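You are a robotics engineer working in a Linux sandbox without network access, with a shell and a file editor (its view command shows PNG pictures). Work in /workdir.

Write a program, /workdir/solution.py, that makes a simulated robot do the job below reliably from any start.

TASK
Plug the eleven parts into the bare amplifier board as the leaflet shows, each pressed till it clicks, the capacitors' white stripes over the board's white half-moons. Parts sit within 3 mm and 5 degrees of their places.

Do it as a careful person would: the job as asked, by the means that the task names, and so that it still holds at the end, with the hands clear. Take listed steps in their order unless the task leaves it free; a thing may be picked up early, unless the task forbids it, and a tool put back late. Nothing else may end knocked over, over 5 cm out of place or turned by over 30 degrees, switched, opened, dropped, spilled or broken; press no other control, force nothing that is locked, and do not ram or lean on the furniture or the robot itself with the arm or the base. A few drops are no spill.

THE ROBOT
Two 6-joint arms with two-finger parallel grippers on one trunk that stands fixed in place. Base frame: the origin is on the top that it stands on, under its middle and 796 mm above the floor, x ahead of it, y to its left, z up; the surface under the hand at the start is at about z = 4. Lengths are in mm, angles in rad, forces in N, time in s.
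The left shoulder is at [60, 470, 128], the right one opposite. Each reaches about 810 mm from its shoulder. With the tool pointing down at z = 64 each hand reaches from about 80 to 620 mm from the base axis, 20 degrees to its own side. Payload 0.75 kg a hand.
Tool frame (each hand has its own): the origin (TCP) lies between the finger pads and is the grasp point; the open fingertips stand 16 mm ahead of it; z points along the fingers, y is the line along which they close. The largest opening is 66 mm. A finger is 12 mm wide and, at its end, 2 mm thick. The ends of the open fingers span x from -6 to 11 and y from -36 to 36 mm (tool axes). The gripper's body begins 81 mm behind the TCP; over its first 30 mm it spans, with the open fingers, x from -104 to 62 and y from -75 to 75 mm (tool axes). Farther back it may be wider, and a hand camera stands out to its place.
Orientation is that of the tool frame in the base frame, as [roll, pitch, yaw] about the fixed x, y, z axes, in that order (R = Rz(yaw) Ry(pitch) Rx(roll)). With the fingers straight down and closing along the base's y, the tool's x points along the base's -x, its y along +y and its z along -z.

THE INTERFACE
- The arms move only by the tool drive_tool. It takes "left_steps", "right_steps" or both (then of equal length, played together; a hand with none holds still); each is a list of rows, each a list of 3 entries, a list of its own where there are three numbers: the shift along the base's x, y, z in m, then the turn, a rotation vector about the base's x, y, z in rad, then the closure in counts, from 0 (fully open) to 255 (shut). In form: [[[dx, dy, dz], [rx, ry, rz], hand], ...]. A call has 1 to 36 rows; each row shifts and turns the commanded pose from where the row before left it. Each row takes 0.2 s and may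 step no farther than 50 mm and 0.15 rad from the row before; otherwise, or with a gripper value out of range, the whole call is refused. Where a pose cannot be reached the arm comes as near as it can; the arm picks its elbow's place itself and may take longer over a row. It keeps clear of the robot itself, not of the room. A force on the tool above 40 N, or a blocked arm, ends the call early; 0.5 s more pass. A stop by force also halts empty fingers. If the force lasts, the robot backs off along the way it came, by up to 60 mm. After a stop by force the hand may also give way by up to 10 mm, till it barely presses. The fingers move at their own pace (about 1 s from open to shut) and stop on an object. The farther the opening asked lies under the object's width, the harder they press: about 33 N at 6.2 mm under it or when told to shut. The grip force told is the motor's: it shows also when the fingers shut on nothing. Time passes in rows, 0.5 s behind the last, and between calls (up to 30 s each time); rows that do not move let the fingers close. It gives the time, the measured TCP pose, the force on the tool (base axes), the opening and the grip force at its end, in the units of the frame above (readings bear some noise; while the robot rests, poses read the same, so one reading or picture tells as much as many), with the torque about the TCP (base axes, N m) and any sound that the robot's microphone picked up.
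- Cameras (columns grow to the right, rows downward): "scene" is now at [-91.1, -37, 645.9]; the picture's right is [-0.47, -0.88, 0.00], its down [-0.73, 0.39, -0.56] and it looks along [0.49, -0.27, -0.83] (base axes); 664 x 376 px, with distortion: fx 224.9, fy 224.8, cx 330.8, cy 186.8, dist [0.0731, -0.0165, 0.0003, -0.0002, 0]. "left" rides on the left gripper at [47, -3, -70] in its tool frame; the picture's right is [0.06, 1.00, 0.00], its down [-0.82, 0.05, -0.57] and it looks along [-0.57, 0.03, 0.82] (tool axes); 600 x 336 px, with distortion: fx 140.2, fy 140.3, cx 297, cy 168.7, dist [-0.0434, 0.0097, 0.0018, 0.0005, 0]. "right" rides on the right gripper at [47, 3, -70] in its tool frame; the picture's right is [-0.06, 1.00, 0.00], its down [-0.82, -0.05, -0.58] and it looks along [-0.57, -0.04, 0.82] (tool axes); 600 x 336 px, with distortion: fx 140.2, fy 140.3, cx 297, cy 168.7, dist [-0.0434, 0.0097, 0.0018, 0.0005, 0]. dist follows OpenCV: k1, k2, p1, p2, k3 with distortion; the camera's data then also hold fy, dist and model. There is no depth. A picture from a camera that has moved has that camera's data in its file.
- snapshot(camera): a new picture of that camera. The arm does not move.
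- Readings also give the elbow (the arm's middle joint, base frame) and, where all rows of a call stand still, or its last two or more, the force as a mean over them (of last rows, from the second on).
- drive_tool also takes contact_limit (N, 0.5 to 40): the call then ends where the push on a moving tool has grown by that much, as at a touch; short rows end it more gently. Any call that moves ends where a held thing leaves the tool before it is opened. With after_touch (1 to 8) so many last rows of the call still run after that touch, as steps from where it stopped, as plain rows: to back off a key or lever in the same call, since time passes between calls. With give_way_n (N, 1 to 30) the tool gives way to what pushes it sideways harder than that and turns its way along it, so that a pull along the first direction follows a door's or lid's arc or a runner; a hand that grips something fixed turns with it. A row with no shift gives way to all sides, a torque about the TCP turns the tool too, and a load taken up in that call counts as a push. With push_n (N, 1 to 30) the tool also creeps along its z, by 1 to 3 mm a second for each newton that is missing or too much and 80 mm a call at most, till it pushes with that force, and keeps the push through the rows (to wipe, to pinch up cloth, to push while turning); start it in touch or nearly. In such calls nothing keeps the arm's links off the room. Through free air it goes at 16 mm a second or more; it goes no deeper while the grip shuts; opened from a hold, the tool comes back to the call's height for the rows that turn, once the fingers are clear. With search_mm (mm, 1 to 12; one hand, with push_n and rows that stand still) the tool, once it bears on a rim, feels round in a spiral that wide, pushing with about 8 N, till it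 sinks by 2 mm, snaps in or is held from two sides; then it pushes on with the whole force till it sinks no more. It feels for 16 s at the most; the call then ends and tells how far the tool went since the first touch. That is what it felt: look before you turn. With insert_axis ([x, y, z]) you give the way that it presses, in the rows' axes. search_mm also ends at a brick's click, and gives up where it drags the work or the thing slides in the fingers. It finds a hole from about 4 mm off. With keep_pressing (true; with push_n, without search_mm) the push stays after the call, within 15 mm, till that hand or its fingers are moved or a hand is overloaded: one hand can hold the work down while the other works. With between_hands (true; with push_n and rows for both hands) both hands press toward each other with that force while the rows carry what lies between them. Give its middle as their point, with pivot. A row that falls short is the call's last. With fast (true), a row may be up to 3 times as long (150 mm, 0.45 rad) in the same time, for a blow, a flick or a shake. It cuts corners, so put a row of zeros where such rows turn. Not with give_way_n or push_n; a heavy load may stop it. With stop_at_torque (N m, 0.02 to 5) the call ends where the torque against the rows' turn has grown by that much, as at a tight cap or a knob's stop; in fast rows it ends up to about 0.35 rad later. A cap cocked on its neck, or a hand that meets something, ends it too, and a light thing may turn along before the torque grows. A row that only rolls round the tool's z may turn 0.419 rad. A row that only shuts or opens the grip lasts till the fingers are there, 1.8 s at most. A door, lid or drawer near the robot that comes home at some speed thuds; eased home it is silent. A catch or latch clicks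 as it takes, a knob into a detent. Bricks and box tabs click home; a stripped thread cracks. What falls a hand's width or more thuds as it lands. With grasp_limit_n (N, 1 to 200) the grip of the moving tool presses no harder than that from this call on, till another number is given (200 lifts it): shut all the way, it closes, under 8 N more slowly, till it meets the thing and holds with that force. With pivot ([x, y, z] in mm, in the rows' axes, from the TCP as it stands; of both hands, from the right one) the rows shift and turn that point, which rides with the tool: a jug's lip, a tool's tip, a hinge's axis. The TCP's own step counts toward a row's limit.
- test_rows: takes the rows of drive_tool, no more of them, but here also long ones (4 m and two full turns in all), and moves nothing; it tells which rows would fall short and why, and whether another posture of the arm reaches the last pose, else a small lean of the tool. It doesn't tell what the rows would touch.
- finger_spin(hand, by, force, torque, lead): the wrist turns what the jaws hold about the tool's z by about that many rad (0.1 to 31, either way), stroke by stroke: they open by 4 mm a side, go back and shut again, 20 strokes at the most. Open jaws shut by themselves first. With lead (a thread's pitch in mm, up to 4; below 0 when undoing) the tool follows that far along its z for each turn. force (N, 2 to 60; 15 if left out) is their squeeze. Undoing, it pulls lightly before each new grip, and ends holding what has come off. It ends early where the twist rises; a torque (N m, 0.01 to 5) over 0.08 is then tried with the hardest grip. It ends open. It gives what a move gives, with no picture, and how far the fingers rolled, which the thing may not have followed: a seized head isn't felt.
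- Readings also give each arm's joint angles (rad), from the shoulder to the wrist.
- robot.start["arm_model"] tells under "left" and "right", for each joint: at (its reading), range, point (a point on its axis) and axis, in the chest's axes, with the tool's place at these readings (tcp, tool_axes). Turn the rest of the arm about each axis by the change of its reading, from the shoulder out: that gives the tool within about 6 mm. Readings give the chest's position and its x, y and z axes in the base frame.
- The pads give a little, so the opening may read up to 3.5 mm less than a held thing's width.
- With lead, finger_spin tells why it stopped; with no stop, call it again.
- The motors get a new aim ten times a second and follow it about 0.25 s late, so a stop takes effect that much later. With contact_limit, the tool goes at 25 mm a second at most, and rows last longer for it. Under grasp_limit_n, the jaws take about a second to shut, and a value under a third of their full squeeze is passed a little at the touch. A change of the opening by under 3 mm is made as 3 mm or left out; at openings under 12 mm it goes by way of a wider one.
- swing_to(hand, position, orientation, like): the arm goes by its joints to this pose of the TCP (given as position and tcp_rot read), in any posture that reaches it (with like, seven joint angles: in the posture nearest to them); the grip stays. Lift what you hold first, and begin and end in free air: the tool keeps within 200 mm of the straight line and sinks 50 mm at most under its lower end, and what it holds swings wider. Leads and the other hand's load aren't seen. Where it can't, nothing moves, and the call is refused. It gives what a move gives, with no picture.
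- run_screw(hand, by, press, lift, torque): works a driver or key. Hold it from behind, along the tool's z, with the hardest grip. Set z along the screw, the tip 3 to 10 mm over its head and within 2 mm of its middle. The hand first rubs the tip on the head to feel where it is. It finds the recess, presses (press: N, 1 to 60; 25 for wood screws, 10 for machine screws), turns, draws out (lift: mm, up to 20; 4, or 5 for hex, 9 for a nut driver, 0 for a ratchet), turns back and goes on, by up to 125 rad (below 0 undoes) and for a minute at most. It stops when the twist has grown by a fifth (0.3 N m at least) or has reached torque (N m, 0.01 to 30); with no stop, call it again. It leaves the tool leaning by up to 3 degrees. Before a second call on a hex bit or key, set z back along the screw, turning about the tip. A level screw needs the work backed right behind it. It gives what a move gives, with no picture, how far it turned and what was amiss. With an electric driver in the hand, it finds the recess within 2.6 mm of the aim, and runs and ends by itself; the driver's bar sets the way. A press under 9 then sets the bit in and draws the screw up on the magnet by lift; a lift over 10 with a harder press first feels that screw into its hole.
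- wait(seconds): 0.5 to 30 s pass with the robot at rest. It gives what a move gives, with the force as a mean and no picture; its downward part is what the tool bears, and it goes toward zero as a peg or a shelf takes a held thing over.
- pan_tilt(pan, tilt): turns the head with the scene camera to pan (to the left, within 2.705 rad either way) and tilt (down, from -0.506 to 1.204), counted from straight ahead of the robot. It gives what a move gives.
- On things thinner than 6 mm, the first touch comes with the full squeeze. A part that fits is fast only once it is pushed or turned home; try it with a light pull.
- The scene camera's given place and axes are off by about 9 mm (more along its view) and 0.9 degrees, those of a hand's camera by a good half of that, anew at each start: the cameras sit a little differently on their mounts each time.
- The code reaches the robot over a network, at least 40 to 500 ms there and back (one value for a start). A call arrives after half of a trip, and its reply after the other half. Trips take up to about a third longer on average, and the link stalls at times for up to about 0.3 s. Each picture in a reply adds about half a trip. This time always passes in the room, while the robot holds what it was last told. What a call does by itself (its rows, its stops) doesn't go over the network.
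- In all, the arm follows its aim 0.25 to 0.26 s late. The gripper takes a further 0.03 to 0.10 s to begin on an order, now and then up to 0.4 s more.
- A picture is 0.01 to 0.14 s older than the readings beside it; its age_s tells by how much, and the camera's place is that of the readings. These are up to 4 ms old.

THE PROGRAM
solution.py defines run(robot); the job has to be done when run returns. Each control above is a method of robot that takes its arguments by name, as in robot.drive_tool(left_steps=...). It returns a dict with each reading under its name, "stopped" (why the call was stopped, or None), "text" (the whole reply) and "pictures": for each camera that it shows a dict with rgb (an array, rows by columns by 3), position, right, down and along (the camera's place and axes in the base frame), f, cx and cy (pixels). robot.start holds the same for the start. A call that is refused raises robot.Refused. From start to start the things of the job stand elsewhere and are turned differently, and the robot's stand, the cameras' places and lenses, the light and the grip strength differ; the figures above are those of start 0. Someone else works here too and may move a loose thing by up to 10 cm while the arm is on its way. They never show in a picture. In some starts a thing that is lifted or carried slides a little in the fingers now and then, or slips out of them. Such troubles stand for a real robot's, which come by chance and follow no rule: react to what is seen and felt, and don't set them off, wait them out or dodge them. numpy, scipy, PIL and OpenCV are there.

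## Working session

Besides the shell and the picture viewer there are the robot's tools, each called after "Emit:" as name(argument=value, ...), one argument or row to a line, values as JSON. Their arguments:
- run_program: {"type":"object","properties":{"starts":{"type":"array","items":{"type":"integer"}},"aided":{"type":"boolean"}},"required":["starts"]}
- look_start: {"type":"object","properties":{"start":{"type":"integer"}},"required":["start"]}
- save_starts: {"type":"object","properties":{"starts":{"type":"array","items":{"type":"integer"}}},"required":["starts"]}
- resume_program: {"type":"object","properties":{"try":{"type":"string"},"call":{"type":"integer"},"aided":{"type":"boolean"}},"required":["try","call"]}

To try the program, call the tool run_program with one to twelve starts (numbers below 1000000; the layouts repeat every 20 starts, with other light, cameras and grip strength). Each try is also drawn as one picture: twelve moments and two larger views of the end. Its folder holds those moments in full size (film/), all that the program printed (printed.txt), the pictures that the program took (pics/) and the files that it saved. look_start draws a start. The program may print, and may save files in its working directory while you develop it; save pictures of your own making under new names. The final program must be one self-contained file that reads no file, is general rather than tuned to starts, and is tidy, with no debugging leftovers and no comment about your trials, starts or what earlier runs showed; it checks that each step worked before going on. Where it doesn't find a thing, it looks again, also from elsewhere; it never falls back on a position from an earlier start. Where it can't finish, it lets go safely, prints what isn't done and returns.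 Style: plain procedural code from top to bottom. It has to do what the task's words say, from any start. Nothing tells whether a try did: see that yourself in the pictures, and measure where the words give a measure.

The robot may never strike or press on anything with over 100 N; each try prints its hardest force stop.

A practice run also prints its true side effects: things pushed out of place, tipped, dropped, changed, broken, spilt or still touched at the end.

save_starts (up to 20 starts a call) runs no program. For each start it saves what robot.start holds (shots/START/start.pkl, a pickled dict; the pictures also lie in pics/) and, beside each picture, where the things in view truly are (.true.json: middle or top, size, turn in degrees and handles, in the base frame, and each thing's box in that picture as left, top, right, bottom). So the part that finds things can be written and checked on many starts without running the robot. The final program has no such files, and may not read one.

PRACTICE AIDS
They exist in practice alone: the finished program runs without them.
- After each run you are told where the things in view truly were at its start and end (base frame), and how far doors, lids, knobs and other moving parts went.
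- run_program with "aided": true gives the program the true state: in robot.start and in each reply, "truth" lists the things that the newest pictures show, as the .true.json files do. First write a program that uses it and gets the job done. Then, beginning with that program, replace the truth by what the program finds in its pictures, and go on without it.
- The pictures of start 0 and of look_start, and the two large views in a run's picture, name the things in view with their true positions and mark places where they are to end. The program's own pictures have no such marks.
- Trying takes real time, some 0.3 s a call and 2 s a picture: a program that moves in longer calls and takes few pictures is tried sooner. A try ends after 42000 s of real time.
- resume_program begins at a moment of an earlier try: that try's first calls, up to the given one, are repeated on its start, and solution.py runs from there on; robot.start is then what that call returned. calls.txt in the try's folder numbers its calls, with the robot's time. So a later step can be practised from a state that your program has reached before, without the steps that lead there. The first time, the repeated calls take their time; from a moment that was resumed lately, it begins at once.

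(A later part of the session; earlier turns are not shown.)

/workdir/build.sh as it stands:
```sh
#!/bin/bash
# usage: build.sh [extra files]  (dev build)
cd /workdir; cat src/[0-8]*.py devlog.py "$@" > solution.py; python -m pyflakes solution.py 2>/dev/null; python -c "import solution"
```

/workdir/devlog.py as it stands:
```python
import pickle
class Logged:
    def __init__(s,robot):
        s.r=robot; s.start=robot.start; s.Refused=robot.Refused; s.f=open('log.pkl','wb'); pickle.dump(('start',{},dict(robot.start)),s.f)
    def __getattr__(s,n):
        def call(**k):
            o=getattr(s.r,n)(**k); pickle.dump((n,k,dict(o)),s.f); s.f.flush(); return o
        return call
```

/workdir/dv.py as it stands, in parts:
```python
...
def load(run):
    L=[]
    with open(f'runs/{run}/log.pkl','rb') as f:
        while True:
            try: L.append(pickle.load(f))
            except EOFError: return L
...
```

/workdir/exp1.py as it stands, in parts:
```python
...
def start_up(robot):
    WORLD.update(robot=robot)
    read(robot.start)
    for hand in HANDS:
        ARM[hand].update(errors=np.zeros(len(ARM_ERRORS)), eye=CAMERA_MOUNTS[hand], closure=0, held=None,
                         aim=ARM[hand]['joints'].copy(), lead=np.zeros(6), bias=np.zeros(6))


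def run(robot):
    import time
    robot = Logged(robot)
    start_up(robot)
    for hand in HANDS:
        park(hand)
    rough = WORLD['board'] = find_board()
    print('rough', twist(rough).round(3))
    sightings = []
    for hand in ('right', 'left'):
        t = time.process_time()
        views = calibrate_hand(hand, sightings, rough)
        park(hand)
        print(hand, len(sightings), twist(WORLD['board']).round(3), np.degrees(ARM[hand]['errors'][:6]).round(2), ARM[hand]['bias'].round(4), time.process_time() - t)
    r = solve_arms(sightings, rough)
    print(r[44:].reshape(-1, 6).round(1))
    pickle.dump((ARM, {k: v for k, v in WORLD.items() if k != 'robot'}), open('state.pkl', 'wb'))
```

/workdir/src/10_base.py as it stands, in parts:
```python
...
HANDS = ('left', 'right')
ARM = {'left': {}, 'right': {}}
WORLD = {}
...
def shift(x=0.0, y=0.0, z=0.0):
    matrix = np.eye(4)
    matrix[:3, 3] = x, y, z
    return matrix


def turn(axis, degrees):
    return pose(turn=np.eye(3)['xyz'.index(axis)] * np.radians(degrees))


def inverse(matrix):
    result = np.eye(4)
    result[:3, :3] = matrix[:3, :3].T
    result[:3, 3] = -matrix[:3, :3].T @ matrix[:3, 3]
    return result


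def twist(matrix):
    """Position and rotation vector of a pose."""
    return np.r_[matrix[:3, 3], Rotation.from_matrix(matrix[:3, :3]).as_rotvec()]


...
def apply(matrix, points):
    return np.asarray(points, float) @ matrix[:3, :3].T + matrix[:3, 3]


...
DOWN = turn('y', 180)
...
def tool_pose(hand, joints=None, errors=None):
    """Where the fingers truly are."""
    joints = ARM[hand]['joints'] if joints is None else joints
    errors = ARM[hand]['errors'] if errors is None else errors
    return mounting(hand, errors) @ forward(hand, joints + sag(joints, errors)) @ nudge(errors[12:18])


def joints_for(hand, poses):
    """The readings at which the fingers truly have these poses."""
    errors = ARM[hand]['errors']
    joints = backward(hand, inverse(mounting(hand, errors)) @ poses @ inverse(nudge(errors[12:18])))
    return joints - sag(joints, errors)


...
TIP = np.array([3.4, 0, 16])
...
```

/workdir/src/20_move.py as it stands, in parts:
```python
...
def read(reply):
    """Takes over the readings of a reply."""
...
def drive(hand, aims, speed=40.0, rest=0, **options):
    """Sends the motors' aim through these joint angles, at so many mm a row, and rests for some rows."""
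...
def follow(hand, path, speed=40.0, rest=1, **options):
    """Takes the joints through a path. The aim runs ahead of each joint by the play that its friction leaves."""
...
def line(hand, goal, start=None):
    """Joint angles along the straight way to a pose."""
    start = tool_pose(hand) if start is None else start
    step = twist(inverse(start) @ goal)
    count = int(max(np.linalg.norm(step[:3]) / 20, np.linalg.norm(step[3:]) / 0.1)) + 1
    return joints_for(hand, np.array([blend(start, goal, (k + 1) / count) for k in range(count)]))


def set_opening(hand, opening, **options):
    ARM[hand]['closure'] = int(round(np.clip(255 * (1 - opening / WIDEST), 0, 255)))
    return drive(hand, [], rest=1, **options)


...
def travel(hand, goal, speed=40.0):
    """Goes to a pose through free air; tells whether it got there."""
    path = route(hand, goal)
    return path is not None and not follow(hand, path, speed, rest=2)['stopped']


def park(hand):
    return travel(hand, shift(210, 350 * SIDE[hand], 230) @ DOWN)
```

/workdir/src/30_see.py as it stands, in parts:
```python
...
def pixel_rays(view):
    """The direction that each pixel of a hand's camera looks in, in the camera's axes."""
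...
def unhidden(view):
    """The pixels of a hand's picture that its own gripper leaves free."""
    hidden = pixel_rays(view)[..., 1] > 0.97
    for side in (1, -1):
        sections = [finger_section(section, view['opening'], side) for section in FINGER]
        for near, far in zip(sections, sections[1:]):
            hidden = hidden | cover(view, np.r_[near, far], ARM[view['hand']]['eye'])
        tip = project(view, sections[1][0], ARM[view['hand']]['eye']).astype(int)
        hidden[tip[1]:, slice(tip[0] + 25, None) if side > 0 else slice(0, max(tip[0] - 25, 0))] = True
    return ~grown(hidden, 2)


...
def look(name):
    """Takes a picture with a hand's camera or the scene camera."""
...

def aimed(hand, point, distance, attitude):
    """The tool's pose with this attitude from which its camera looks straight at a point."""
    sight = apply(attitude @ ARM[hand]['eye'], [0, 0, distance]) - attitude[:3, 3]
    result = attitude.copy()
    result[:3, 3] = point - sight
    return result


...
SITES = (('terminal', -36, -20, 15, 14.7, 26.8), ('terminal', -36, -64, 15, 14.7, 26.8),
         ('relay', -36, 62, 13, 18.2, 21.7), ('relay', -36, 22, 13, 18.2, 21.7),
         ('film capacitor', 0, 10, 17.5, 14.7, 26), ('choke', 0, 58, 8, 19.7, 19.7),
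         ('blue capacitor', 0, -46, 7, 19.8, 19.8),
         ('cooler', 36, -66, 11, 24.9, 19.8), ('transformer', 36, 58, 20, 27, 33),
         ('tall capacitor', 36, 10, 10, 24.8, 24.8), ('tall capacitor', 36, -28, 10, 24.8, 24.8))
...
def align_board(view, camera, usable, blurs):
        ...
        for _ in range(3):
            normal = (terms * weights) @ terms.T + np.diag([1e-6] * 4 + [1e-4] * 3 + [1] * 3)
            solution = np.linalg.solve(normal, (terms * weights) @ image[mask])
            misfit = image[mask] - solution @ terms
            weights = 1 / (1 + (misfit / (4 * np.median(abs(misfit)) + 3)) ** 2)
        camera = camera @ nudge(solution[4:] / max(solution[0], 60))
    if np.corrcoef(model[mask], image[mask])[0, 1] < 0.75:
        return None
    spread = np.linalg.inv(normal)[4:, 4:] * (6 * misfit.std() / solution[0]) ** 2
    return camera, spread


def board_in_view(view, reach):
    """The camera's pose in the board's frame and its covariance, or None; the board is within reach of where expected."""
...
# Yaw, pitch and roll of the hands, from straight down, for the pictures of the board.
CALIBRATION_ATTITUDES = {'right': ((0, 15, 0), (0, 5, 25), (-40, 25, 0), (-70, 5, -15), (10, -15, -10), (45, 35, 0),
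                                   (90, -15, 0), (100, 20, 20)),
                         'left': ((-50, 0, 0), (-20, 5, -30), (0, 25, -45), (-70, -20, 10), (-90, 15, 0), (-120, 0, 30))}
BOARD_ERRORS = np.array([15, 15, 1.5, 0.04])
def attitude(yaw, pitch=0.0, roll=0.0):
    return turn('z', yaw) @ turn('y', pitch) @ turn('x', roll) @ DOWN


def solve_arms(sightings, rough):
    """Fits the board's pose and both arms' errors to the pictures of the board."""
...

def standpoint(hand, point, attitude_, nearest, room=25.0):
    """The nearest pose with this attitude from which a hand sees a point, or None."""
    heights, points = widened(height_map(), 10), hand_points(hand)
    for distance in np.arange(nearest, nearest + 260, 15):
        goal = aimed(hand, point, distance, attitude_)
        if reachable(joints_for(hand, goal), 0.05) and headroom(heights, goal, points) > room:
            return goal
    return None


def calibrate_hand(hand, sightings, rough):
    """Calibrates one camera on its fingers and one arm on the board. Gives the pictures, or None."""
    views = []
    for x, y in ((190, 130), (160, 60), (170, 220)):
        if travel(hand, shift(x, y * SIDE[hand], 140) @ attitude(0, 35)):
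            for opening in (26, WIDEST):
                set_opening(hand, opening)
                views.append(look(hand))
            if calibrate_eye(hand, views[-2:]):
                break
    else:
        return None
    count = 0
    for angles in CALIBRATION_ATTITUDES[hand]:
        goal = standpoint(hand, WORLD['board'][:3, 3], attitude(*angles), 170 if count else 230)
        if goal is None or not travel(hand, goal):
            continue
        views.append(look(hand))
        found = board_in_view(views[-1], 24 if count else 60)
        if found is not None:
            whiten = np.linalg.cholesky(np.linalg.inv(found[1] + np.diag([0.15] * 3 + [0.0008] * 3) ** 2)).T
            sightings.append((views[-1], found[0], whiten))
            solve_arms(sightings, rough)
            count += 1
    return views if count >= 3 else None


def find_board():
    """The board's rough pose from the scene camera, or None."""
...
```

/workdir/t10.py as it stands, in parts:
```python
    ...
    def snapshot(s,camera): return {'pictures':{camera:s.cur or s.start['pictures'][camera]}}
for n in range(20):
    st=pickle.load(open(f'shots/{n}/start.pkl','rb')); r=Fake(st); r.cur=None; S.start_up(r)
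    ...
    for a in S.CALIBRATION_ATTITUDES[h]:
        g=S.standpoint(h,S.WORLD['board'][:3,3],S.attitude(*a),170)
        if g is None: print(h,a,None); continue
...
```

View /workdir/v/a.png

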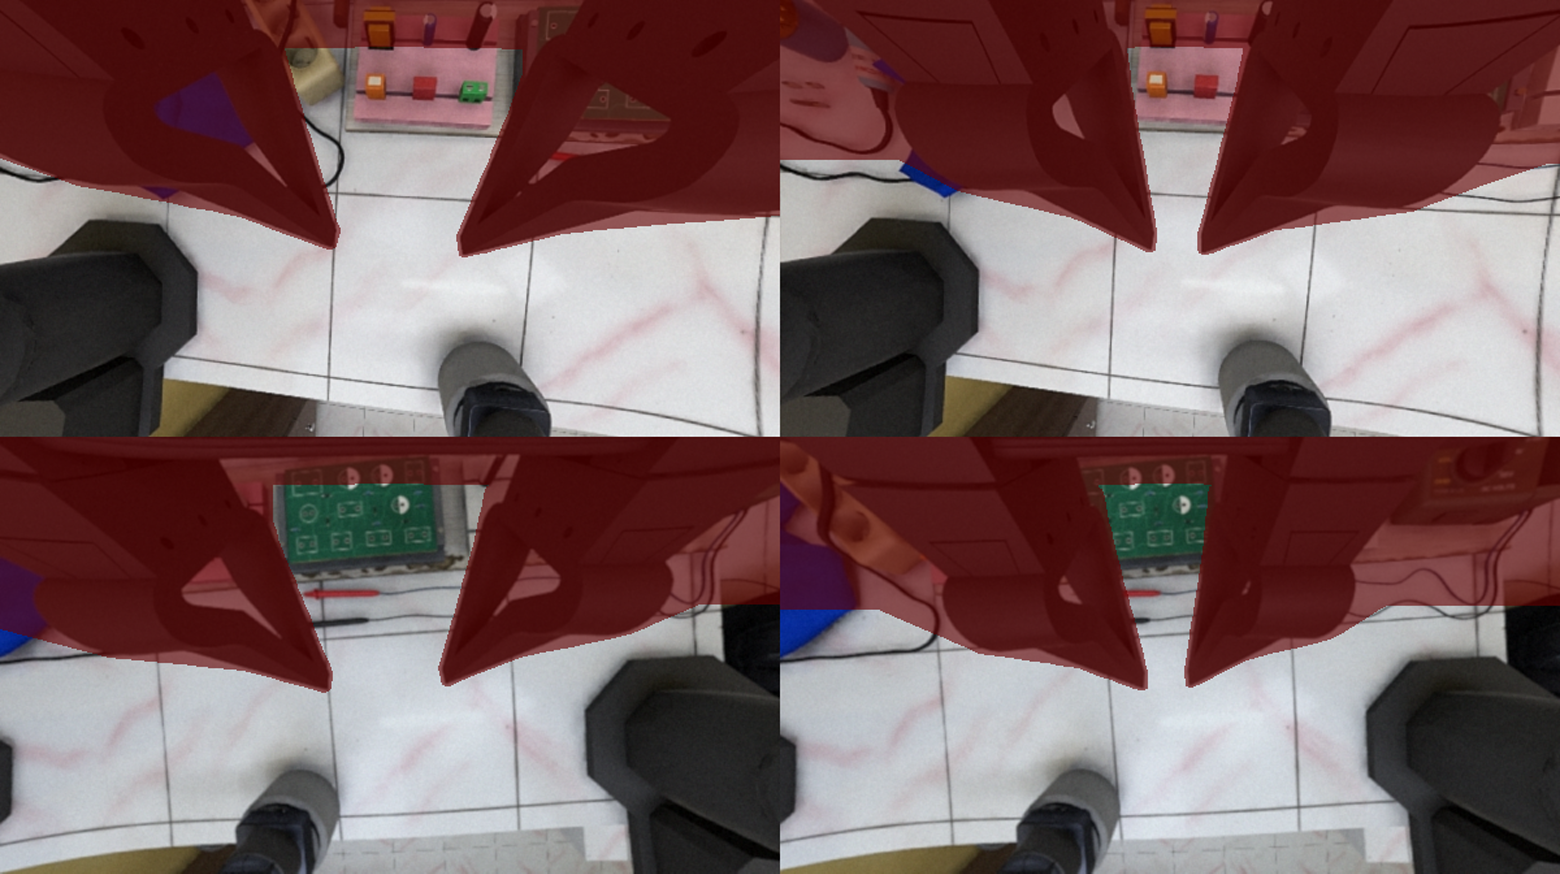

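```bash
cd /workdir && python - <<'E'
import re
p='src/30_see.py'; s=open(p).read()
s=s.replace('''def aimed(hand, point, distance, attitude):
    """The tool's pose with this attitude from which its camera looks straight at a point."""
    sight = apply(attitude @ ARM[hand]['eye'], [0, 0, distance]) - attitude[:3, 3]
''','''def aimed(hand, point, distance, attitude, drop):
    """The tool's pose with this attitude whose camera has a point so many degrees below the fingertips."""
    sight = apply(attitude @ ARM[hand]['eye'] @ turn('x', drop), [0, 0, distance]) - attitude[:3, 3]
''')
s=s.replace("(6 * misfit.std()","(3.5 * misfit.std()").replace("pixel_rays(view)[..., 1] > 0.97","pixel_rays(view)[..., 1] > 1.05")
s=s.replace("def standpoint(hand, point, attitude_, nearest, room=25.0):","def standpoint(hand, point, attitude_, nearest, drop, room=25.0):").replace("aimed(hand, point, distance, attitude_)","aimed(hand, point, distance, attitude_, drop)")
s=s.replace("attitude(*angles), 170 if count else 230)","attitude(*angles), 150 if count else 220, 28)")
s=s.replace('''{'right': ((0, 15, 0), (0, 5, 25), (-40, 25, 0), (-70, 5, -15), (10, -15, -10), (45, 35, 0),
                                   (90, -15, 0), (100, 20, 20)),
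                         'left': ((-50, 0, 0), (-20, 5, -30), (0, 25, -45), (-70, -20, 10), (-90, 15, 0), (-120, 0, 30))}''','''{'right': ((0, -10, 0), (-10, -5, 28), (-40, 8, 0), (-85, -5, -10), (10, -30, -15), (50, 0, 0),
                                   (95, -30, 0), (150, 0, -25)),
                         'left': ((-50, -35, 0), (-10, -10, -30), (25, -5, -35), (-85, -35, 0), (-130, -15, 30),
                                  (-170, 0, 35))}''')
open(p,'w').write(s)
s=open('exp1.py').read()
s=s[:s.index('def run(robot)')]
s+='''
def say(tag, reply, hand='right'):
    t = reply['text']; extra = [l for l in t.split('\\n') if not l.startswith(('left', 'right', 'chest', 'head', 'clock'))]
    T = inverse(WORLD['board']) @ tool_pose(hand)
    print(tag, round(reply['clock'], 1), 'tip', apply(T, TIP).round(1), 'F', ARM[hand]['force'], 'op', ARM[hand]['opening'], reply[hand + '_finger_force'], reply['stopped'], extra)


def miss(hand, goal):
    T = tool_pose(hand)
    return np.r_[apply(T, TIP) - apply(goal, TIP), np.degrees(twist(T @ inverse(goal))[3:])]


def settle(hand, goal, n=4):
    for k in range(n):
        e = miss(hand, goal); print('   miss', e.round(2), ((ARM[hand]['joints'] - joints_for(hand, goal)) * 1000).round(1))
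        if np.abs(e[:2]).max() < 0.3 and abs(e[2]) < 1: break
        follow(hand, [joints_for(hand, goal)], 20, rest=1)


def run(robot):
    robot = Logged(robot)
    start_up(robot)
    for hand in HANDS:
        park(hand)
    rough = WORLD['board'] = find_board()
    sightings = []
    hand = 'right'
    calibrate_hand(hand, sightings, rough)
    print(hand, len(sightings), twist(WORLD['board']).round(3), np.degrees(ARM[hand]['errors'][:6]).round(2), ARM[hand]['bias'].round(4))
    print(solve_arms(sightings, rough)[44:].reshape(-1, 6).round(1))
    pickle.dump((ARM, {k: v for k, v in WORLD.items() if k != 'robot'}), open('state.pkl', 'wb'))
    B = WORLD['board']
    jobs = [((-30, -226), 1, 24, 3, (0, 0), DOWN, 'rows'), ((-30, -174), 3, 19, 4, (0, 1.2), DOWN, 'push'),
            ((30, -200), 5, 16, 5, (2.0, 0), DOWN, 'search'), ((30, -250), 7, 22, 9, (0, 0), attitude(90, -30), 'push')]
    for (x, y), site, width, tipz, off, A, how in jobs:
        print('=====', SITES[site][0], how, off)
        G = shift(z=tipz) @ A @ shift(*-TIP)
        P = B @ shift(x, y, -5)
        set_opening(hand, width + 14)
        travel(hand, shift(z=55) @ P @ G); look(hand)
        follow(hand, line(hand, shift(z=22) @ P @ G), 20); look(hand)
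        settle(hand, shift(z=22) @ P @ G, 2)
        follow(hand, line(hand, P @ G), 10); settle(hand, P @ G, 2); look(hand)
        say('grip', set_opening(hand, 0)); look(hand)
        inhand = inverse(tool_pose(hand)) @ P
        print('inhand', twist(G @ inhand).round(2))
        say('lift', follow(hand, line(hand, shift(z=50) @ P @ G), 15))
        G = shift(0, 0, 0) @ G
        Q = B @ shift(SITES[site][1] + off[0], SITES[site][2] + off[1], 0)
        travel(hand, shift(z=45) @ Q @ G)
        follow(hand, line(hand, shift(z=14) @ Q @ G), 15)
        v = look(hand); f = board_in_view(v, 3)
        if f is not None:
            print('board fix', twist(inverse(B) @ v['camera'] @ inverse(f[0])).round(3), np.sqrt(np.diag(f[1])).round(3))
        follow(hand, line(hand, shift(z=9) @ Q @ G), 10); settle(hand, shift(z=9) @ Q @ G, 5); look(hand)
        if how == 'rows':
            for z in (7, 5, 3, 1, -1, -3, -6, -9, -12, -16, -20, -25):
                a = joints_for(hand, shift(z=z) @ Q @ G) + ARM[hand]['lead'] + ARM[hand]['bias']
                r = drive(hand, [a], 10, rest=2); say(z, r)
                if 'click' in r['text'] or r['stopped']: break
        else:
            say('down', follow(hand, line(hand, shift(z=5) @ Q @ G), 5))
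            for n in (8, 20, 30):
                opts = dict(push_n=n, insert_axis=[0, 0, -1])
                if how == 'search': opts['search_mm'] = 4
                try: r = drive(hand, [], rest=10, **opts)
                except robot.Refused as e:
                    print('refused', e); r = drive(hand, [], rest=10, push_n=n)
                say(n, r)
                if 'click' in r['text']: break
        look(hand)
        say('rest', drive(hand, [], rest=3))
        ARM[hand]['aim'] = ARM[hand]['aim'] if how == 'rows' else ARM[hand]['joints'].copy()
        say('open', set_opening(hand, width + 8))
        say('up', follow(hand, line(hand, shift(z=45) @ Q @ G), 15)); print(miss(hand, shift(z=45) @ Q @ G).round(1)); look(hand)
        follow(hand, line(hand, shift(z=65) @ Q @ G), 15); print(miss(hand, shift(z=65) @ Q @ G).round(1))
    park(hand)
'''
open('exp1.py','w').write(s)
E
./build.sh exp1.py; sed -i 's/S.attitude(\*a),170)/S.attitude(*a),150,28)/; s/range(20)/range(1)/' t10.py; python t10.py | head -29
```

```text
0 [ 357. -114.   21.] 3 0.76 0.09
left (-50, -35, 0) [345. -88. 102.] [-1.15  0.62  1.19  0.23  0.75 -0.4 ] 1
left (-10, -10, -30) [378. -60. 104.] [-0.95  0.65  1.1  -0.32  0.92 -0.59] 1
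left (25, -5, -35) [346. -40. 110.] [-1.07  0.46  1.44  0.06  0.62 -1.52] 1
left (-85, -35, 0) [357. -84. 102.] [-0.99  0.66  1.12 -0.37  0.84  0.67] 1
left (-130, -15, 30) [319. -80. 107.] [-1.13  0.56  1.28  0.01  0.73  1.06] 1
left (-170, 0, 35) [322. -50. 110.] [-1.04  0.47  1.42 -0.32  0.7   2.12] 1
right (0, -10, 0) [ 372. -106.  104.] [ 0.92  0.39  1.46 -0.15  1.19  0.97] 1
right (-10, -5, 28) [ 369. -153.  106.] [0.69 0.11 1.94 0.39 0.7  0.59] 1
right (-40, 8, 0) [ 387. -132.   96.] [0.74 0.45 1.39 0.14 1.32 1.41] 1
right (-85, -5, -10) [ 371. -126.  102.] [0.81 0.55 1.21 0.05 1.57 2.3 ] 1
right (10, -30, -15) [340. -88. 102.] [ 1.17  0.4   1.54 -0.62  1.21  1.3 ] 1
right (50, 0, 0) [377. -84. 101.] [ 0.88  0.54  1.22 -0.    1.39  0.01] 1
right (95, -30, 0) [ 360. -120.  104.] [ 0.68  0.23  1.78  0.56  0.89 -1.28] 1
right (150, 0, -25) [ 314. -125.  107.] [ 0.91  0.06  1.98  0.09  0.67 -1.77] 1
left (-50, -35, 0) [ 319. -157.  146.] [-1.24  0.91  0.51  0.23  1.15 -0.4 ] 1
left (-10, -10, -30) [ 359. -104.  191.] [-1.02  0.82  0.51 -0.23  1.31 -0.8 ] 1
left (25, -5, -35) [ 346. -140.  110.] [-1.16  0.82  0.8   0.11  0.91 -1.61] 1
left (-85, -35, 0) [ 352. -134.  157.] [-1.05  0.88  0.53 -0.27  1.18  0.47] 1
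left (-130, -15, 30) [ 314. -163.  131.] [-1.2   0.92  0.53  0.05  1.11  0.99] 1
left (-170, 0, 35) [ 322. -150.  110.] [-1.13  0.83  0.78 -0.19  0.95  1.91] 1
right (0, -10, 0) [ 372. -206.  104.] [ 0.76  0.15  1.81 -0.14  1.06  0.82] 1
right (-10, -5, 28) [ 369. -253.  106.] [ 0.43 -0.05  2.14  0.52  0.76  0.25] 1
right (-40, 8, 0) [ 387. -232.   96.] [0.56 0.25 1.69 0.14 1.24 1.21] 1
right (-85, -5, -10) [ 371. -226.  102.] [0.65 0.32 1.58 0.02 1.44 2.14] 1
right (10, -30, -15) [ 340. -188.  102.] [ 1.06  0.14  1.95 -0.67  1.04  1.3 ] 1
right (50, 0, 0) [ 377. -184.  101.] [ 0.74  0.29  1.61  0.    1.24 -0.14] 1
right (95, -30, 0) [ 360. -220.  104.] [ 0.46  0.07  2.01  0.61  0.96 -1.53] 1
right (150, 0, -25) [ 314. -225.  107.] [ 0.68 -0.16  2.24  0.25  0.67 -2.1 ] 1
```

```bash
cd /workdir && python - <<'E'
import json,glob
seen={}
for f in sorted(glob.glob('shots/*/pics/*.true.json')):
    d=json.load(open(f)); d=d if isinstance(d,list) else d.get('things',d)
    for t in d: seen.setdefault(t['name'],t)
for t in seen.values(): print({k:v for k,v in t.items() if k!='box'})
E
```

```text
{'name': 'bare amplifier board in its holder', 'centre': [357.0, -105.0, 16.0], 'size': [192.0, 122.0, 23.0], 'yaw': -90.0, 'tilt': 0, 'foot_top_z': [4.0, 27.0]}
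{'name': 'yellow transformer', 'centre': [387.0, 145.0, 25.0], 'size': [30.0, 24.0, 30.0], 'yaw': -90.0, 'tilt': 0, 'foot_top_z': [10.0, 40.0]}
{'name': 'tall black striped capacitor', 'centre': [387.0, -255.0, 29.0], 'size': [18.0, 18.0, 37.0], 'yaw': 90.0, 'tilt': 0, 'foot_top_z': [10.0, 47.0]}
{'name': 'upright cooling block', 'centre': [387.0, -355.0, 27.0], 'size': [17.0, 22.0, 34.0], 'yaw': -90.0, 'tilt': 0, 'foot_top_z': [10.0, 44.0]}
{'name': 'copper choke coil', 'centre': [387.0, -305.0, 23.0], 'size': [16.0, 16.0, 25.0], 'yaw': -90.0, 'tilt': 0, 'foot_top_z': [10.0, 35.0]}
{'name': 'red film capacitor', 'centre': [262.0, 68.0, 13.0], 'size': [23.0, 12.0, 25.0], 'yaw': -25.0, 'tilt': 180, 'foot_top_z': [0.0, 25.0]}
{'name': 'short blue striped capacitor', 'centre': [427.0, 49.0, 11.0], 'size': [13.0, 13.0, 28.0], 'yaw': 116.0, 'tilt': 90, 'foot_top_z': [4.0, 17.0]}
{'name': 'orange speaker relay', 'centre': [276.0, 145.0, 9.0], 'size': [19.0, 16.0, 24.0], 'yaw': 88.0, 'tilt': 75, 'foot_top_z': [-1.0, 20.0]}
{'name': 'green terminal block', 'centre': [327.0, 45.0, 21.0], 'size': [24.0, 12.0, 22.0], 'yaw': -90.0, 'tilt': 0, 'foot_top_z': [10.0, 32.0]}
{'name': 'amplifier leaflet', 'centre': [513.0, -37.0, 147.0], 'size': [420.0, 145.0, 287.0], 'yaw': -90.0, 'tilt': 0, 'foot_top_z': [4.0, 291.0]}
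{'name': 'pink slotted parts stand', 'centre': [357.0, 95.0, 10.0], 'size': [150.0, 116.0, 12.0], 'yaw': -90.0, 'tilt': 0, 'foot_top_z': [4.0, 16.0]}
{'name': 'red test probe', 'centre': [269.0, -64.0, 6.0], 'size': [112.0, 14.0, 14.0], 'yaw': 87.0, 'tilt': 2, 'foot_top_z': [-3.0, 15.0]}
{'name': 'black test probe', 'centre': [233.0, -49.0, 6.0], 'size': [112.0, 14.0, 14.0], 'yaw': 91.0, 'tilt': 2, 'foot_top_z': [-3.0, 15.0]}
{'name': 'white slotted parts stand', 'centre': [357.0, -305.0, 10.0], 'size': [150.0, 116.0, 12.0], 'yaw': -90.0, 'tilt': 0, 'foot_top_z': [4.0, 16.0]}
{'name': 'cream power strip', 'centre': [409.0, 253.0, 17.0], 'size': [192.0, 54.0, 34.0], 'yaw': -147.0, 'tilt': 0, 'foot_top_z': [0.0, 34.0]}
{'name': 'solder spool', 'centre': [471.0, -295.0, 26.0], 'size': [68.0, 45.0, 44.0], 'yaw': -65.0, 'tilt': 0, 'foot_top_z': [4.0, 48.0]}
{'name': 'blue test lead', 'centre': [265.0, -363.0, 3.0], 'corners': [[318.0, -513.0, 24.0], [266.0, -120.0, 4.0], [266.0, -120.0, 4.0], [231.0, -515.0, 1.0]], 'top_z': 24.0}
{'name': 'multimeter range dial', 'centre': [363.0, -503.0, 42.0], 'handles': [[363.0, -503.0, 47.0]], 'moves': 'turns', 'axis': [0.0, 0.0, 1.0], 'pivot': [363.0, -503.0, 36.0], 'now': 0.0, 'shut_open': [-120.0, 80.0]}
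{'name': 'multimeter zero knob', 'centre': [387.0, -496.0, 42.0], 'moves': 'turns', 'axis': [0.0, 0.0, 1.0], 'pivot': [387.0, -496.0, 36.0], 'now': -60.0, 'shut_open': [-90.0, 90.0]}
{'name': 'teal soldering iron', 'centre': [419.0, 400.0, 19.0], 'size': [232.0, 34.0, 27.0], 'yaw': 0.0, 'tilt': 7, 'foot_top_z': [-6.0, 45.0]}
{'name': 'soldering iron rest', 'top': [425.0, 400.0, 3.0], 'size': [64.0, 100.0], 'yaw': -90.0}
{'name': 'blue rag', 'centre': [329.0, 280.0, 15.0], 'corners': [[418.0, 320.0, 23.0], [225.0, 386.0, 4.0], [216.0, 247.0, 15.0], [434.0, 212.0, 16.0]], 'top_z': 53.0, 'own_corners': [[360.0, 342.0, 1.0], [444.0, 224.0, 21.0], [342.0, 255.0, 38.0], [225.0, 386.0, 4.0]], 'lies_open': 0.27}
{'name': 'soldering iron cord', 'centre': [273.0, 303.0, 9.0], 'corners': [[471.0, 136.0, 33.0], [265.0, 578.0, 3.0], [218.0, 532.0, 3.0], [241.0, 82.0, 3.0]], 'top_z': 51.0}
```

Emit:
run_program(
  starts=[12],
)

```text
start 12: the program ran to its end; ended at 256 s after 170 calls; force stops 1, the hardest at 40 N; side effects: none; picture: runs/007_start12/film.png
truly, at the start (base frame, mm): bare amplifier board in its holder middle [357.0, -105.0, 16.0], turned -90.0 degrees; yellow transformer middle [386.0, 138.0, 25.0], turned -91.0 degrees; tall black striped capacitor middle [387.0, -255.0, 29.0], turned 90.0 degrees; tall black striped capacitor middle [383.0, 38.0, 29.0], turned -91.0 degrees; upright cooling block middle [387.0, -355.0, 27.0], turned -90.0 degrees; copper choke coil middle [387.0, -305.0, 23.0], turned -90.0 degrees; red film capacitor middle [324.0, 90.0, 23.0], turned -91.0 degrees; short blue striped capacitor middle [384.0, 88.0, 24.0], turned 89.0 degrees; orange speaker relay middle [326.0, 140.0, 22.0], turned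 -91.0 degrees; orange speaker relay middle [327.0, -279.0, 22.0], turned -90.0 degrees; green terminal block middle [323.0, 40.0, 21.0], turned -91.0 degrees; green terminal block middle [327.0, -331.0, 21.0], turned -90.0 degrees; white slotted parts stand middle [357.0, -305.0, 10.0], turned -90.0 degrees; solder spool middle [471.0, -295.0, 26.0], turned -65.0 degrees; blue test lead middle [265.0, -363.0, 3.0]; pink slotted parts stand middle [354.0, 89.0, 10.0], turned -91.0 degrees
truly, at the end (base frame, mm): bare amplifier board in its holder middle [356.0, -107.0, 16.0], turned -89.0 degrees; yellow transformer middle [386.0, 138.0, 25.0], turned -91.0 degrees; tall black striped capacitor middle [386.0, -255.0, 29.0], turned 89.0 degrees; tall black striped capacitor middle [383.0, 38.0, 29.0], turned -91.0 degrees; upright cooling block middle [394.0, -172.0, 37.0], turned -91.0 degrees; copper choke coil middle [355.0, -49.0, 33.0], turned -89.0 degrees; red film capacitor middle [324.0, 90.0, 23.0], turned -91.0 degrees; short blue striped capacitor middle [384.0, 88.0, 24.0], turned 89.0 degrees; orange speaker relay middle [326.0, 140.0, 22.0], turned -91.0 degrees; orange speaker relay middle [341.0, -81.0, 33.0], turned -89.0 degrees; green terminal block middle [323.0, 40.0, 21.0], turned -91.0 degrees; green terminal block middle [341.0, -165.0, 31.0], turned -89.0 degrees; black test lead middle [238.0, -358.0, 3.0]; soldering iron cord middle [273.0, 403.0, 9.0]; blue test lead middle [265.0, -363.0, 3.0]; blue rag middle [329.0, 380.0, 15.0], its own corners [[360.0, 442.0, 1.0], [444.0, 324.0, 21.0], [342.0, 355.0, 38.0], [225.0, 486.0, 4.0]], 27% lying open
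truly, parts that move: multimeter range dial turns from -120 (shut) to 80 (open) degrees: 0 at the start, 0 to 0 on the way, 0 at the end; multimeter needle turns from -3 (shut) to 96 (open) degrees: -0 at the start, -0 to -0 on the way, -0 at the end; desoldering pump plunger slides from 0 (shut) to 85 (open) mm: -0 at the start, -0 to -0 on the way, -0 at the end
n row 10 (right hand): it sank and bears again, or is held from two sides; the commanded pose is now the measured one']
30 197.3 tip [-2.3 56.   8. ] F [ 0.19 -1.16  9.22] op 14.4 33.0 None ['the right tool went since the first touch: [-2.6, -2.3, -1.0]']
rest 198.6 tip [-2.3 56.   8. ] F [ -5.13 -13.95  11.88] op 14.4 32.6 None []
open 200.5 tip [-2.4 55.9  8.1] F [-1.07 -1.57 -0.7 ] op 24.4 0.1 None []
up 202.5 tip [-9.9 72.6 58.5] F [-0.5  0.2 -2.7] op 24.4 0.0 None ['heard: pop']
[-11.9  14.7   8.5   0.8  -0.3   1.2]
[-8.5  8.3  4.6  0.7 -0.2  1. ]
===== cooler push (0, 0)
   miss [-7.34  1.85  0.07  0.04 -0.27  0.11] [  6.3 -22.1  30.2   6.3 -12.2  -6. ]
   miss [-4.76  0.57 -1.98 -0.1   0.43  0.34] [ 3.1 -3.6 12.6 -1.7 -0.3 -2.2]
   miss [-1.4   0.6  -0.86  0.24  0.27  0.01] [-0.5  1.8  3.2  4.8  1.9 -3.6]
   miss [ 2.3  -0.15  2.98 -0.12 -0.77  0.07] [ 0.8 -7.6 -3.  -1.8 -3.1 -0.8]
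grip 221.1 tip [  27.4 -249.3    2.4] F [-0.15  0.26  1.99] op 20.8 33.3 None []
inhand [ 2.72 -0.74  1.62 -0.   -0.01  0.  ]
lift 223.4 tip [  28.5 -251.1   55.6] F [ 0.5  0.8 -3.3] op 20.8 32.8 None []
   miss [ 1.49 -1.   -0.25  0.09 -0.35 -0.1 ] [-3.1 -0.6  2.7  2.8 -6.4 -7. ]
   miss [ 1.46 -0.51 -0.66 -0.01 -0.23 -0.27] [-1.3  1.   0.9 -0.  -6.8  0.2]
   miss [ 0.62  0.14  1.24 -0.21 -0.01 -0.2 ] [ 1.6 -1.3 -4.5 -9.1  2.5 13. ]
   miss [ 0.14  0.58 -0.74  0.06  0.22 -0.02] [-0.2  4.  -2.9  2.7  2.2 -0.4]
   miss [-0.03 -0.34 -0.46 -0.   -0.04  0.13] [-0.8  0.5  1.   0.9 -0.3 -4.3]
down 237.3 tip [ 35.6 -66.3  15.8] F [-4.2 -4.3  9.4] op 20.8 33.3 None []
8 239.9 tip [ 35.7 -66.3  15.7] F [-2.57 -3.98  9.73] op 20.8 33.1 None []
20 242.6 tip [ 35.9 -66.1  15.4] F [-7.68 -9.44 20.26] op 20.8 33.4 None []
30 245.2 tip [ 36.3 -63.3   8.3] F [-11.69 -12.45  27.98] op 20.8 32.8 None []
rest 246.5 tip [ 36.4 -63.1   8.3] F [-12.74 -13.13  30.84] op 20.8 33.1 None []
open 247.3 tip [ 36.9 -63.1   3.8] F [-11.48 -11.26  28.83] op 25.2 0.5 stopped in row 1 (right hand): the force on the tool passed its limit at 40 N (the readings are from after the stop); the commanded pose is now the measured one ['stops so far: 1, the hardest at 40 N', 'stopped in row 1 (right hand): the force on the tool passed its limit at 40 N (the readings are from after the stop); the commanded pose is now the measured one']
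up 249.7 tip [ 49.5 -78.   64. ] F [-0.3  0.4 -2.3] op 30.2 0.0 None ['stops so far: 1, the hardest at 40 N']
[ 13.4 -12.1  10.    0.2  -1.1  -1.3]
[ 9.4 -7.8  2.9  0.1 -0.2 -1.3]
```

```bash
cd /workdir && cut -c1-330 runs/007_start12/printed.txt | head -90
```

```text
right 8 [ 3.61384e+02 -1.03284e+02  2.21200e+01  0.00000e+00  0.00000e+00
 -5.00000e-03] [-0.93 -0.05  0.16  2.48 -1.13 -1.95] [ 0.0066 -0.0091  0.0065 -0.0142 -0.0285  0.0198]
[[-0.8  0.3 -0.1 -1.   0.6  1.1]
 [-0.1 -1.1  1.3  0.5 -1.   0.6]
 [ 0.1 -0.8 -0.7 -0.3 -0.2  0.6]
 [ 0.3  0.4  0.4 -1.8 -0.2 -1.6]
 [ 0.5 -0.  -0.4  0.1  0.1  0.3]
 [-0.9 -0.5  0.6 -0.9  1.5 -0.3]
 [ 0.3  1.7  0.2  1.6 -0.3 -1.6]
 [ 0.3  0.1 -1.5  0.4 -0.4  0.9]]
===== terminal rows (0, 0)
   miss [-1.01  1.27 -2.42  0.23 -0.12 -0.04] [  3.4   1.6   7.8   3.  -13.1   2.5]
   miss [ 1.87  0.87  3.03  0.18 -0.51 -0.07] [ 0.6 -5.9 -4.9 -1.6  1.5  2.7]
   miss [-0.5  -1.61 -0.73 -0.25  0.12  0.  ] [-1.8  0.7  2.3 -3.8  0.9  0.5]
   miss [ 1.83  0.96  2.79  0.19 -0.57 -0.  ] [ 1.2 -6.8 -3.1 -2.  -0.6  2.4]
grip 61.1 tip [ -31.8 -226.2   -3.7] F [1.21 0.93 3.37] op 22.8 33.0 None []
inhand [ 1.85  0.16  1.69  0.   -0.01 -0.  ]
lift 63.5 tip [ -28.  -227.3   49.3] F [ 0.5 -1.  -3.1] op 22.8 32.7 None []
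board fix [-0.083 -0.172  0.479 -0.     0.002  0.001] [0.274 0.496 0.25  0.004 0.002 0.001]
   miss [-0.2  -1.14 -0.67 -0.11  0.05  0.02] [-1.2 -0.5  3.3 -0.8 -0.8 -1. ]
   miss [ 0.51 -0.04 -0.87 -0.11  0.06 -0.1 ] [-0.7  3.6 -2.2 -0.7  0.8  1.3]
   miss [-0.4   0.4  -0.17  0.16 -0.25  0.19] [ 2.1 -2.7  4.8 -1.6 -7.1 -0.4]
   miss [ 0.53  0.67 -0.65  0.    0.04  0.2 ] [-0.2  3.8 -3.3  0.6 -0.  -4. ]
   miss [ 0.59 -0.78  0.1  -0.28  0.01 -0.09] [-0.7  1.6 -2.9 -3.7  5.1  2.6]
7 75.8 tip [-36.3 -62.5  12.8] F [ 2.92  3.91 -0.08] op 22.8 33.1 None []
5 77.0 tip [-36.6 -62.8  11.8] F [ 3.12  3.42 -0.21] op 22.8 33.1 None []
3 78.2 tip [-36.2 -62.4  11.3] F [2.12 2.96 2.44] op 22.8 33.2 None []
1 79.4 tip [-36.2 -62.3  11.3] F [1.13 1.87 6.75] op 22.8 33.4 None []
-1 80.6 tip [-35.8 -62.2  11.5] F [0.22 0.45 9.41] op 22.8 32.4 None []
-3 81.8 tip [-35.7 -62.   11.5] F [-0.7  -0.18 11.96] op 22.8 32.4 None []
-6 83.0 tip [-35.6 -62.   11.5] F [-2.21 -2.07 15.38] op 22.8 32.8 None []
-9 84.2 tip [-35.1 -61.3  11.1] F [-3.8  -3.66 20.4 ] op 22.8 32.7 None []
-12 85.3 tip [-35.1 -61.2  11. ] F [-4.81 -4.63 23.24] op 22.8 33.3 None []
-16 86.6 tip [-34.1 -59.9  10.8] F [-6.17 -6.91 29.04] op 22.8 33.3 None []
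-20 87.8 tip [-33.1 -59.1  10.1] F [-7.39 -8.13 32.92] op 23.0 32.5 None []
-25 89.0 tip [-31.2 -57.8   9.2] F [-7.2  -9.02 36.03] op 23.0 32.8 None []
rest 90.3 tip [-31.1 -57.7   9. ] F [-6.93 -9.26 37.09] op 23.0 32.8 None []
open 91.3 tip [-31.4 -56.9   1.8] F [-3.3  -3.68 27.56] op 32.0 0.2 None []
up 94.0 tip [-35.2 -62.8  49.5] F [ 0.8  0.  -2.9] op 32.0 0.1 None []
[ 0.8  1.2  1.5  0.5 -0.3 -0.1]
[ 0.8 -1.8  0.6 -0.5 -0.2  0.2]
===== relay push (0, 1.2)
   miss [-1.68 -1.21 -1.87  0.12  0.2   0.07] [-2.5 -1.4  9.3  4.3 -6.3 -6.1]
   miss [ 0.37 -0.52 -0.52 -0.27  0.17  0.03] [-0.5  4.3 -3.5 -2.6  4.5  0.4]
   miss [-1.6  -0.21 -0.75 -0.18  0.34  0.06] [1.7 1.6 1.  1.  4.  0.1]
   miss [ 2.53  1.67  3.55  0.43 -0.65 -0.13] [ 0.  -7.  -5.1 -0.6 -1.4  2.6]
grip 107.8 tip [ -32.4 -175.4   -3. ] F [0.09 0.61 3.52] op 17.8 33.1 None []
inhand [ 2.42  1.39  2.04  0.   -0.01 -0.  ]
lift 110.1 tip [ -28.5 -173.7   50.7] F [ 0.4  0.4 -3.3] op 17.8 33.3 None []
board fix [-0.251  0.065  0.003  0.003  0.003  0.   ] [0.657 0.464 0.216 0.004 0.005 0.002]
   miss [ 1.04 -0.52 -1.14 -0.06 -0.04  0.19] [-1.9  2.4  0.1 -1.4 -1.9 -4.7]
   miss [ 0.95 -0.7  -1.25 -0.08 -0.08 -0.22] [-1.6  1.6  1.7 -2.1 -3.   2.9]
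   miss [ 0.95  0.63  0.88  0.05 -0.03  0.03] [-0.9  1.6 -5.8 -0.   3.2 -1.4]
   miss [-0.68 -0.46 -1.02  0.04  0.02  0.01] [ 0.3 -1.4  6.1  0.7 -5.1 -0.2]
   miss [ 0.61 -0.44 -0.99 -0.09 -0.37  0.01] [ 1.2 -0.5  4.3 -6.7 -6.2  3.6]
down 122.8 tip [-36.2  23.7  11.8] F [ 0.   0.2 13.2] op 17.8 33.1 None []
8 125.4 tip [-36.2  23.7  11.8] F [0.3  1.42 9.82] op 17.8 33.0 None []
20 128.0 tip [-35.8  24.4  11.8] F [-3.44 -4.41 19.08] op 17.8 32.5 None []
30 130.6 tip [-34.3  26.3  11.2] F [-5.48 -7.43 30.52] op 17.8 32.8 None []
rest 131.9 tip [-34.3  26.4  11.1] F [-4.84 -6.45 30.14] op 17.8 33.7 None []
open 132.9 tip [-35.3  26.1   1.2] F [-2.01 -2.17 20.84] op 27.2 0.9 None []
up 135.1 tip [-35.9  19.2  25.1] F [ 0.9  0.8 -3.3] op 26.8 0.0 None []
[  0.   -4.  -23.9  -1.8   1.5   0.5]
[ -1.4  -3.  -17.3  -1.5   1.3   0.1]
===== choke search (2.0, 0)
   miss [ 1.95  1.04 -3.94 -0.53  0.21  0.19] [ 3.9 17.4 -9.9 -7.7 -0.1  4.5]
   miss [ 1.17  0.95  0.48 -0.03 -0.5   0.29] [ 3.5 -1.3 -0.1 -5.2 -6.2  1. ]
   miss [ 1.62  0.89 -0.14 -0.03  0.15 -0.07] [-0.2  6.9 -9.7  0.9  5.4  0.4]
   miss [ 1.24 -1.33  1.83  0.01 -0.38  0.04] [-3.1 -5.5  0.9 -3.3 -1.3 -2. ]
grip 150.1 tip [  30.1 -199.2    0.6] F [-3.27 -1.54  0.73] op 14.4 33.1 None []
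inhand [-0.14 -0.8  -0.58 -0.    0.    0.01]
lift 152.4 tip [  26.8 -201.1   51.5] F [ 0.3  0.  -3.6] op 14.4 33.1 None []
board fix [-0.163  0.094 -0.017  0.002 -0.    -0.   ] [0.227 0.309 0.21  0.002 0.002 0.001]
   miss [ 0.07 -0.21  1.43  0.31  0.28 -0.17] [-3.3 -3.2  0.9  7.4  0.8 -2.2]
   miss [ 1.21  1.37  1.38  0.4  -0.23 -0.17] [-0.7 -1.  -2.9  0.9 -4.1  2.1]
   miss [ 1.12  1.43  1.35  0.29 -0.28 -0.  ] [ 0.3 -0.1 -4.4 -1.1 -2.4  0.6]
   miss [ 1.02  1.31  1.35  0.3  -0.3   0.28] [ 0.4 -0.9 -3.1 -1.2 -3.2 -4.3]
   miss [ 0.52  1.    1.34  0.42  0.16 -0.05] [-2.4 -0.6 -3.5  6.8 -0.3 -3.2]
down 165.7 tip [ 2.  58.4 15.3] F [-3.5 -4.8 12.9] op 14.4 33.2 None []
8 173.2 tip [-0.3 57.4 10.5] F [1.28 1.95 9.66] op 14.4 33.4 stopped in row 10 (right hand): it sank and bears again, or is held from two sides; the commanded pose is now the measured one ['the right tool went since the first touch: [-2.7, -0.7, -4.8]', 'stopped in row 10 (right hand): it sank and bears again, or is held from tw
20 179.9 tip [-0.1 58.1  9. ] F [-2.03 -3.1   9.39] op 14.4 33.0 stopped in row 10 (right hand): it sank and bears again, or is held from two sides; the commanded pose is now the measured one ['the right tool went since the first touch: [-0.1, -0.5, -1.1]', 'heard: snap', 'stopped in row 10 (right hand): it sank and bears again,
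30 197.3 tip [-2.3 56.   8. ] F [ 0.19 -1.16  9.22] op 14.4 33.0 None ['the right tool went since the first touch: [-2.6, -2.3, -1.0]']
rest 198.6 tip [-2.3 56.   8. ] F [ -5.13 -13.95  11.88] op 14.4 32.6 None []
open 200.5 tip [-2.4 55.9  8.1] F [-1.07 -1.57 -0.7 ] op 24.4 0.1 None []
up 202.5 tip [-9.9 72.6 58.5] F [-0.5  0.2 -2.7] op 24.4 0.0 None ['heard: pop']
[-11.9  14.7   8.5   0.8  -0.3   1.2]
[-8.5  8.3  4.6  0.7 -0.2  1. ]
===== cooler push (0, 0)
   miss [-7.34  1.85  0.07  0.04 -0.27  0.11] [  6.3 -22.1  30.2   6.3 -12.2  -6. ]
   miss [-4.76  0.57 -1.98 -0.1   0.43  0.34] [ 3.1 -3.6 12.6 -1.7 -0.3 -2.2]
```

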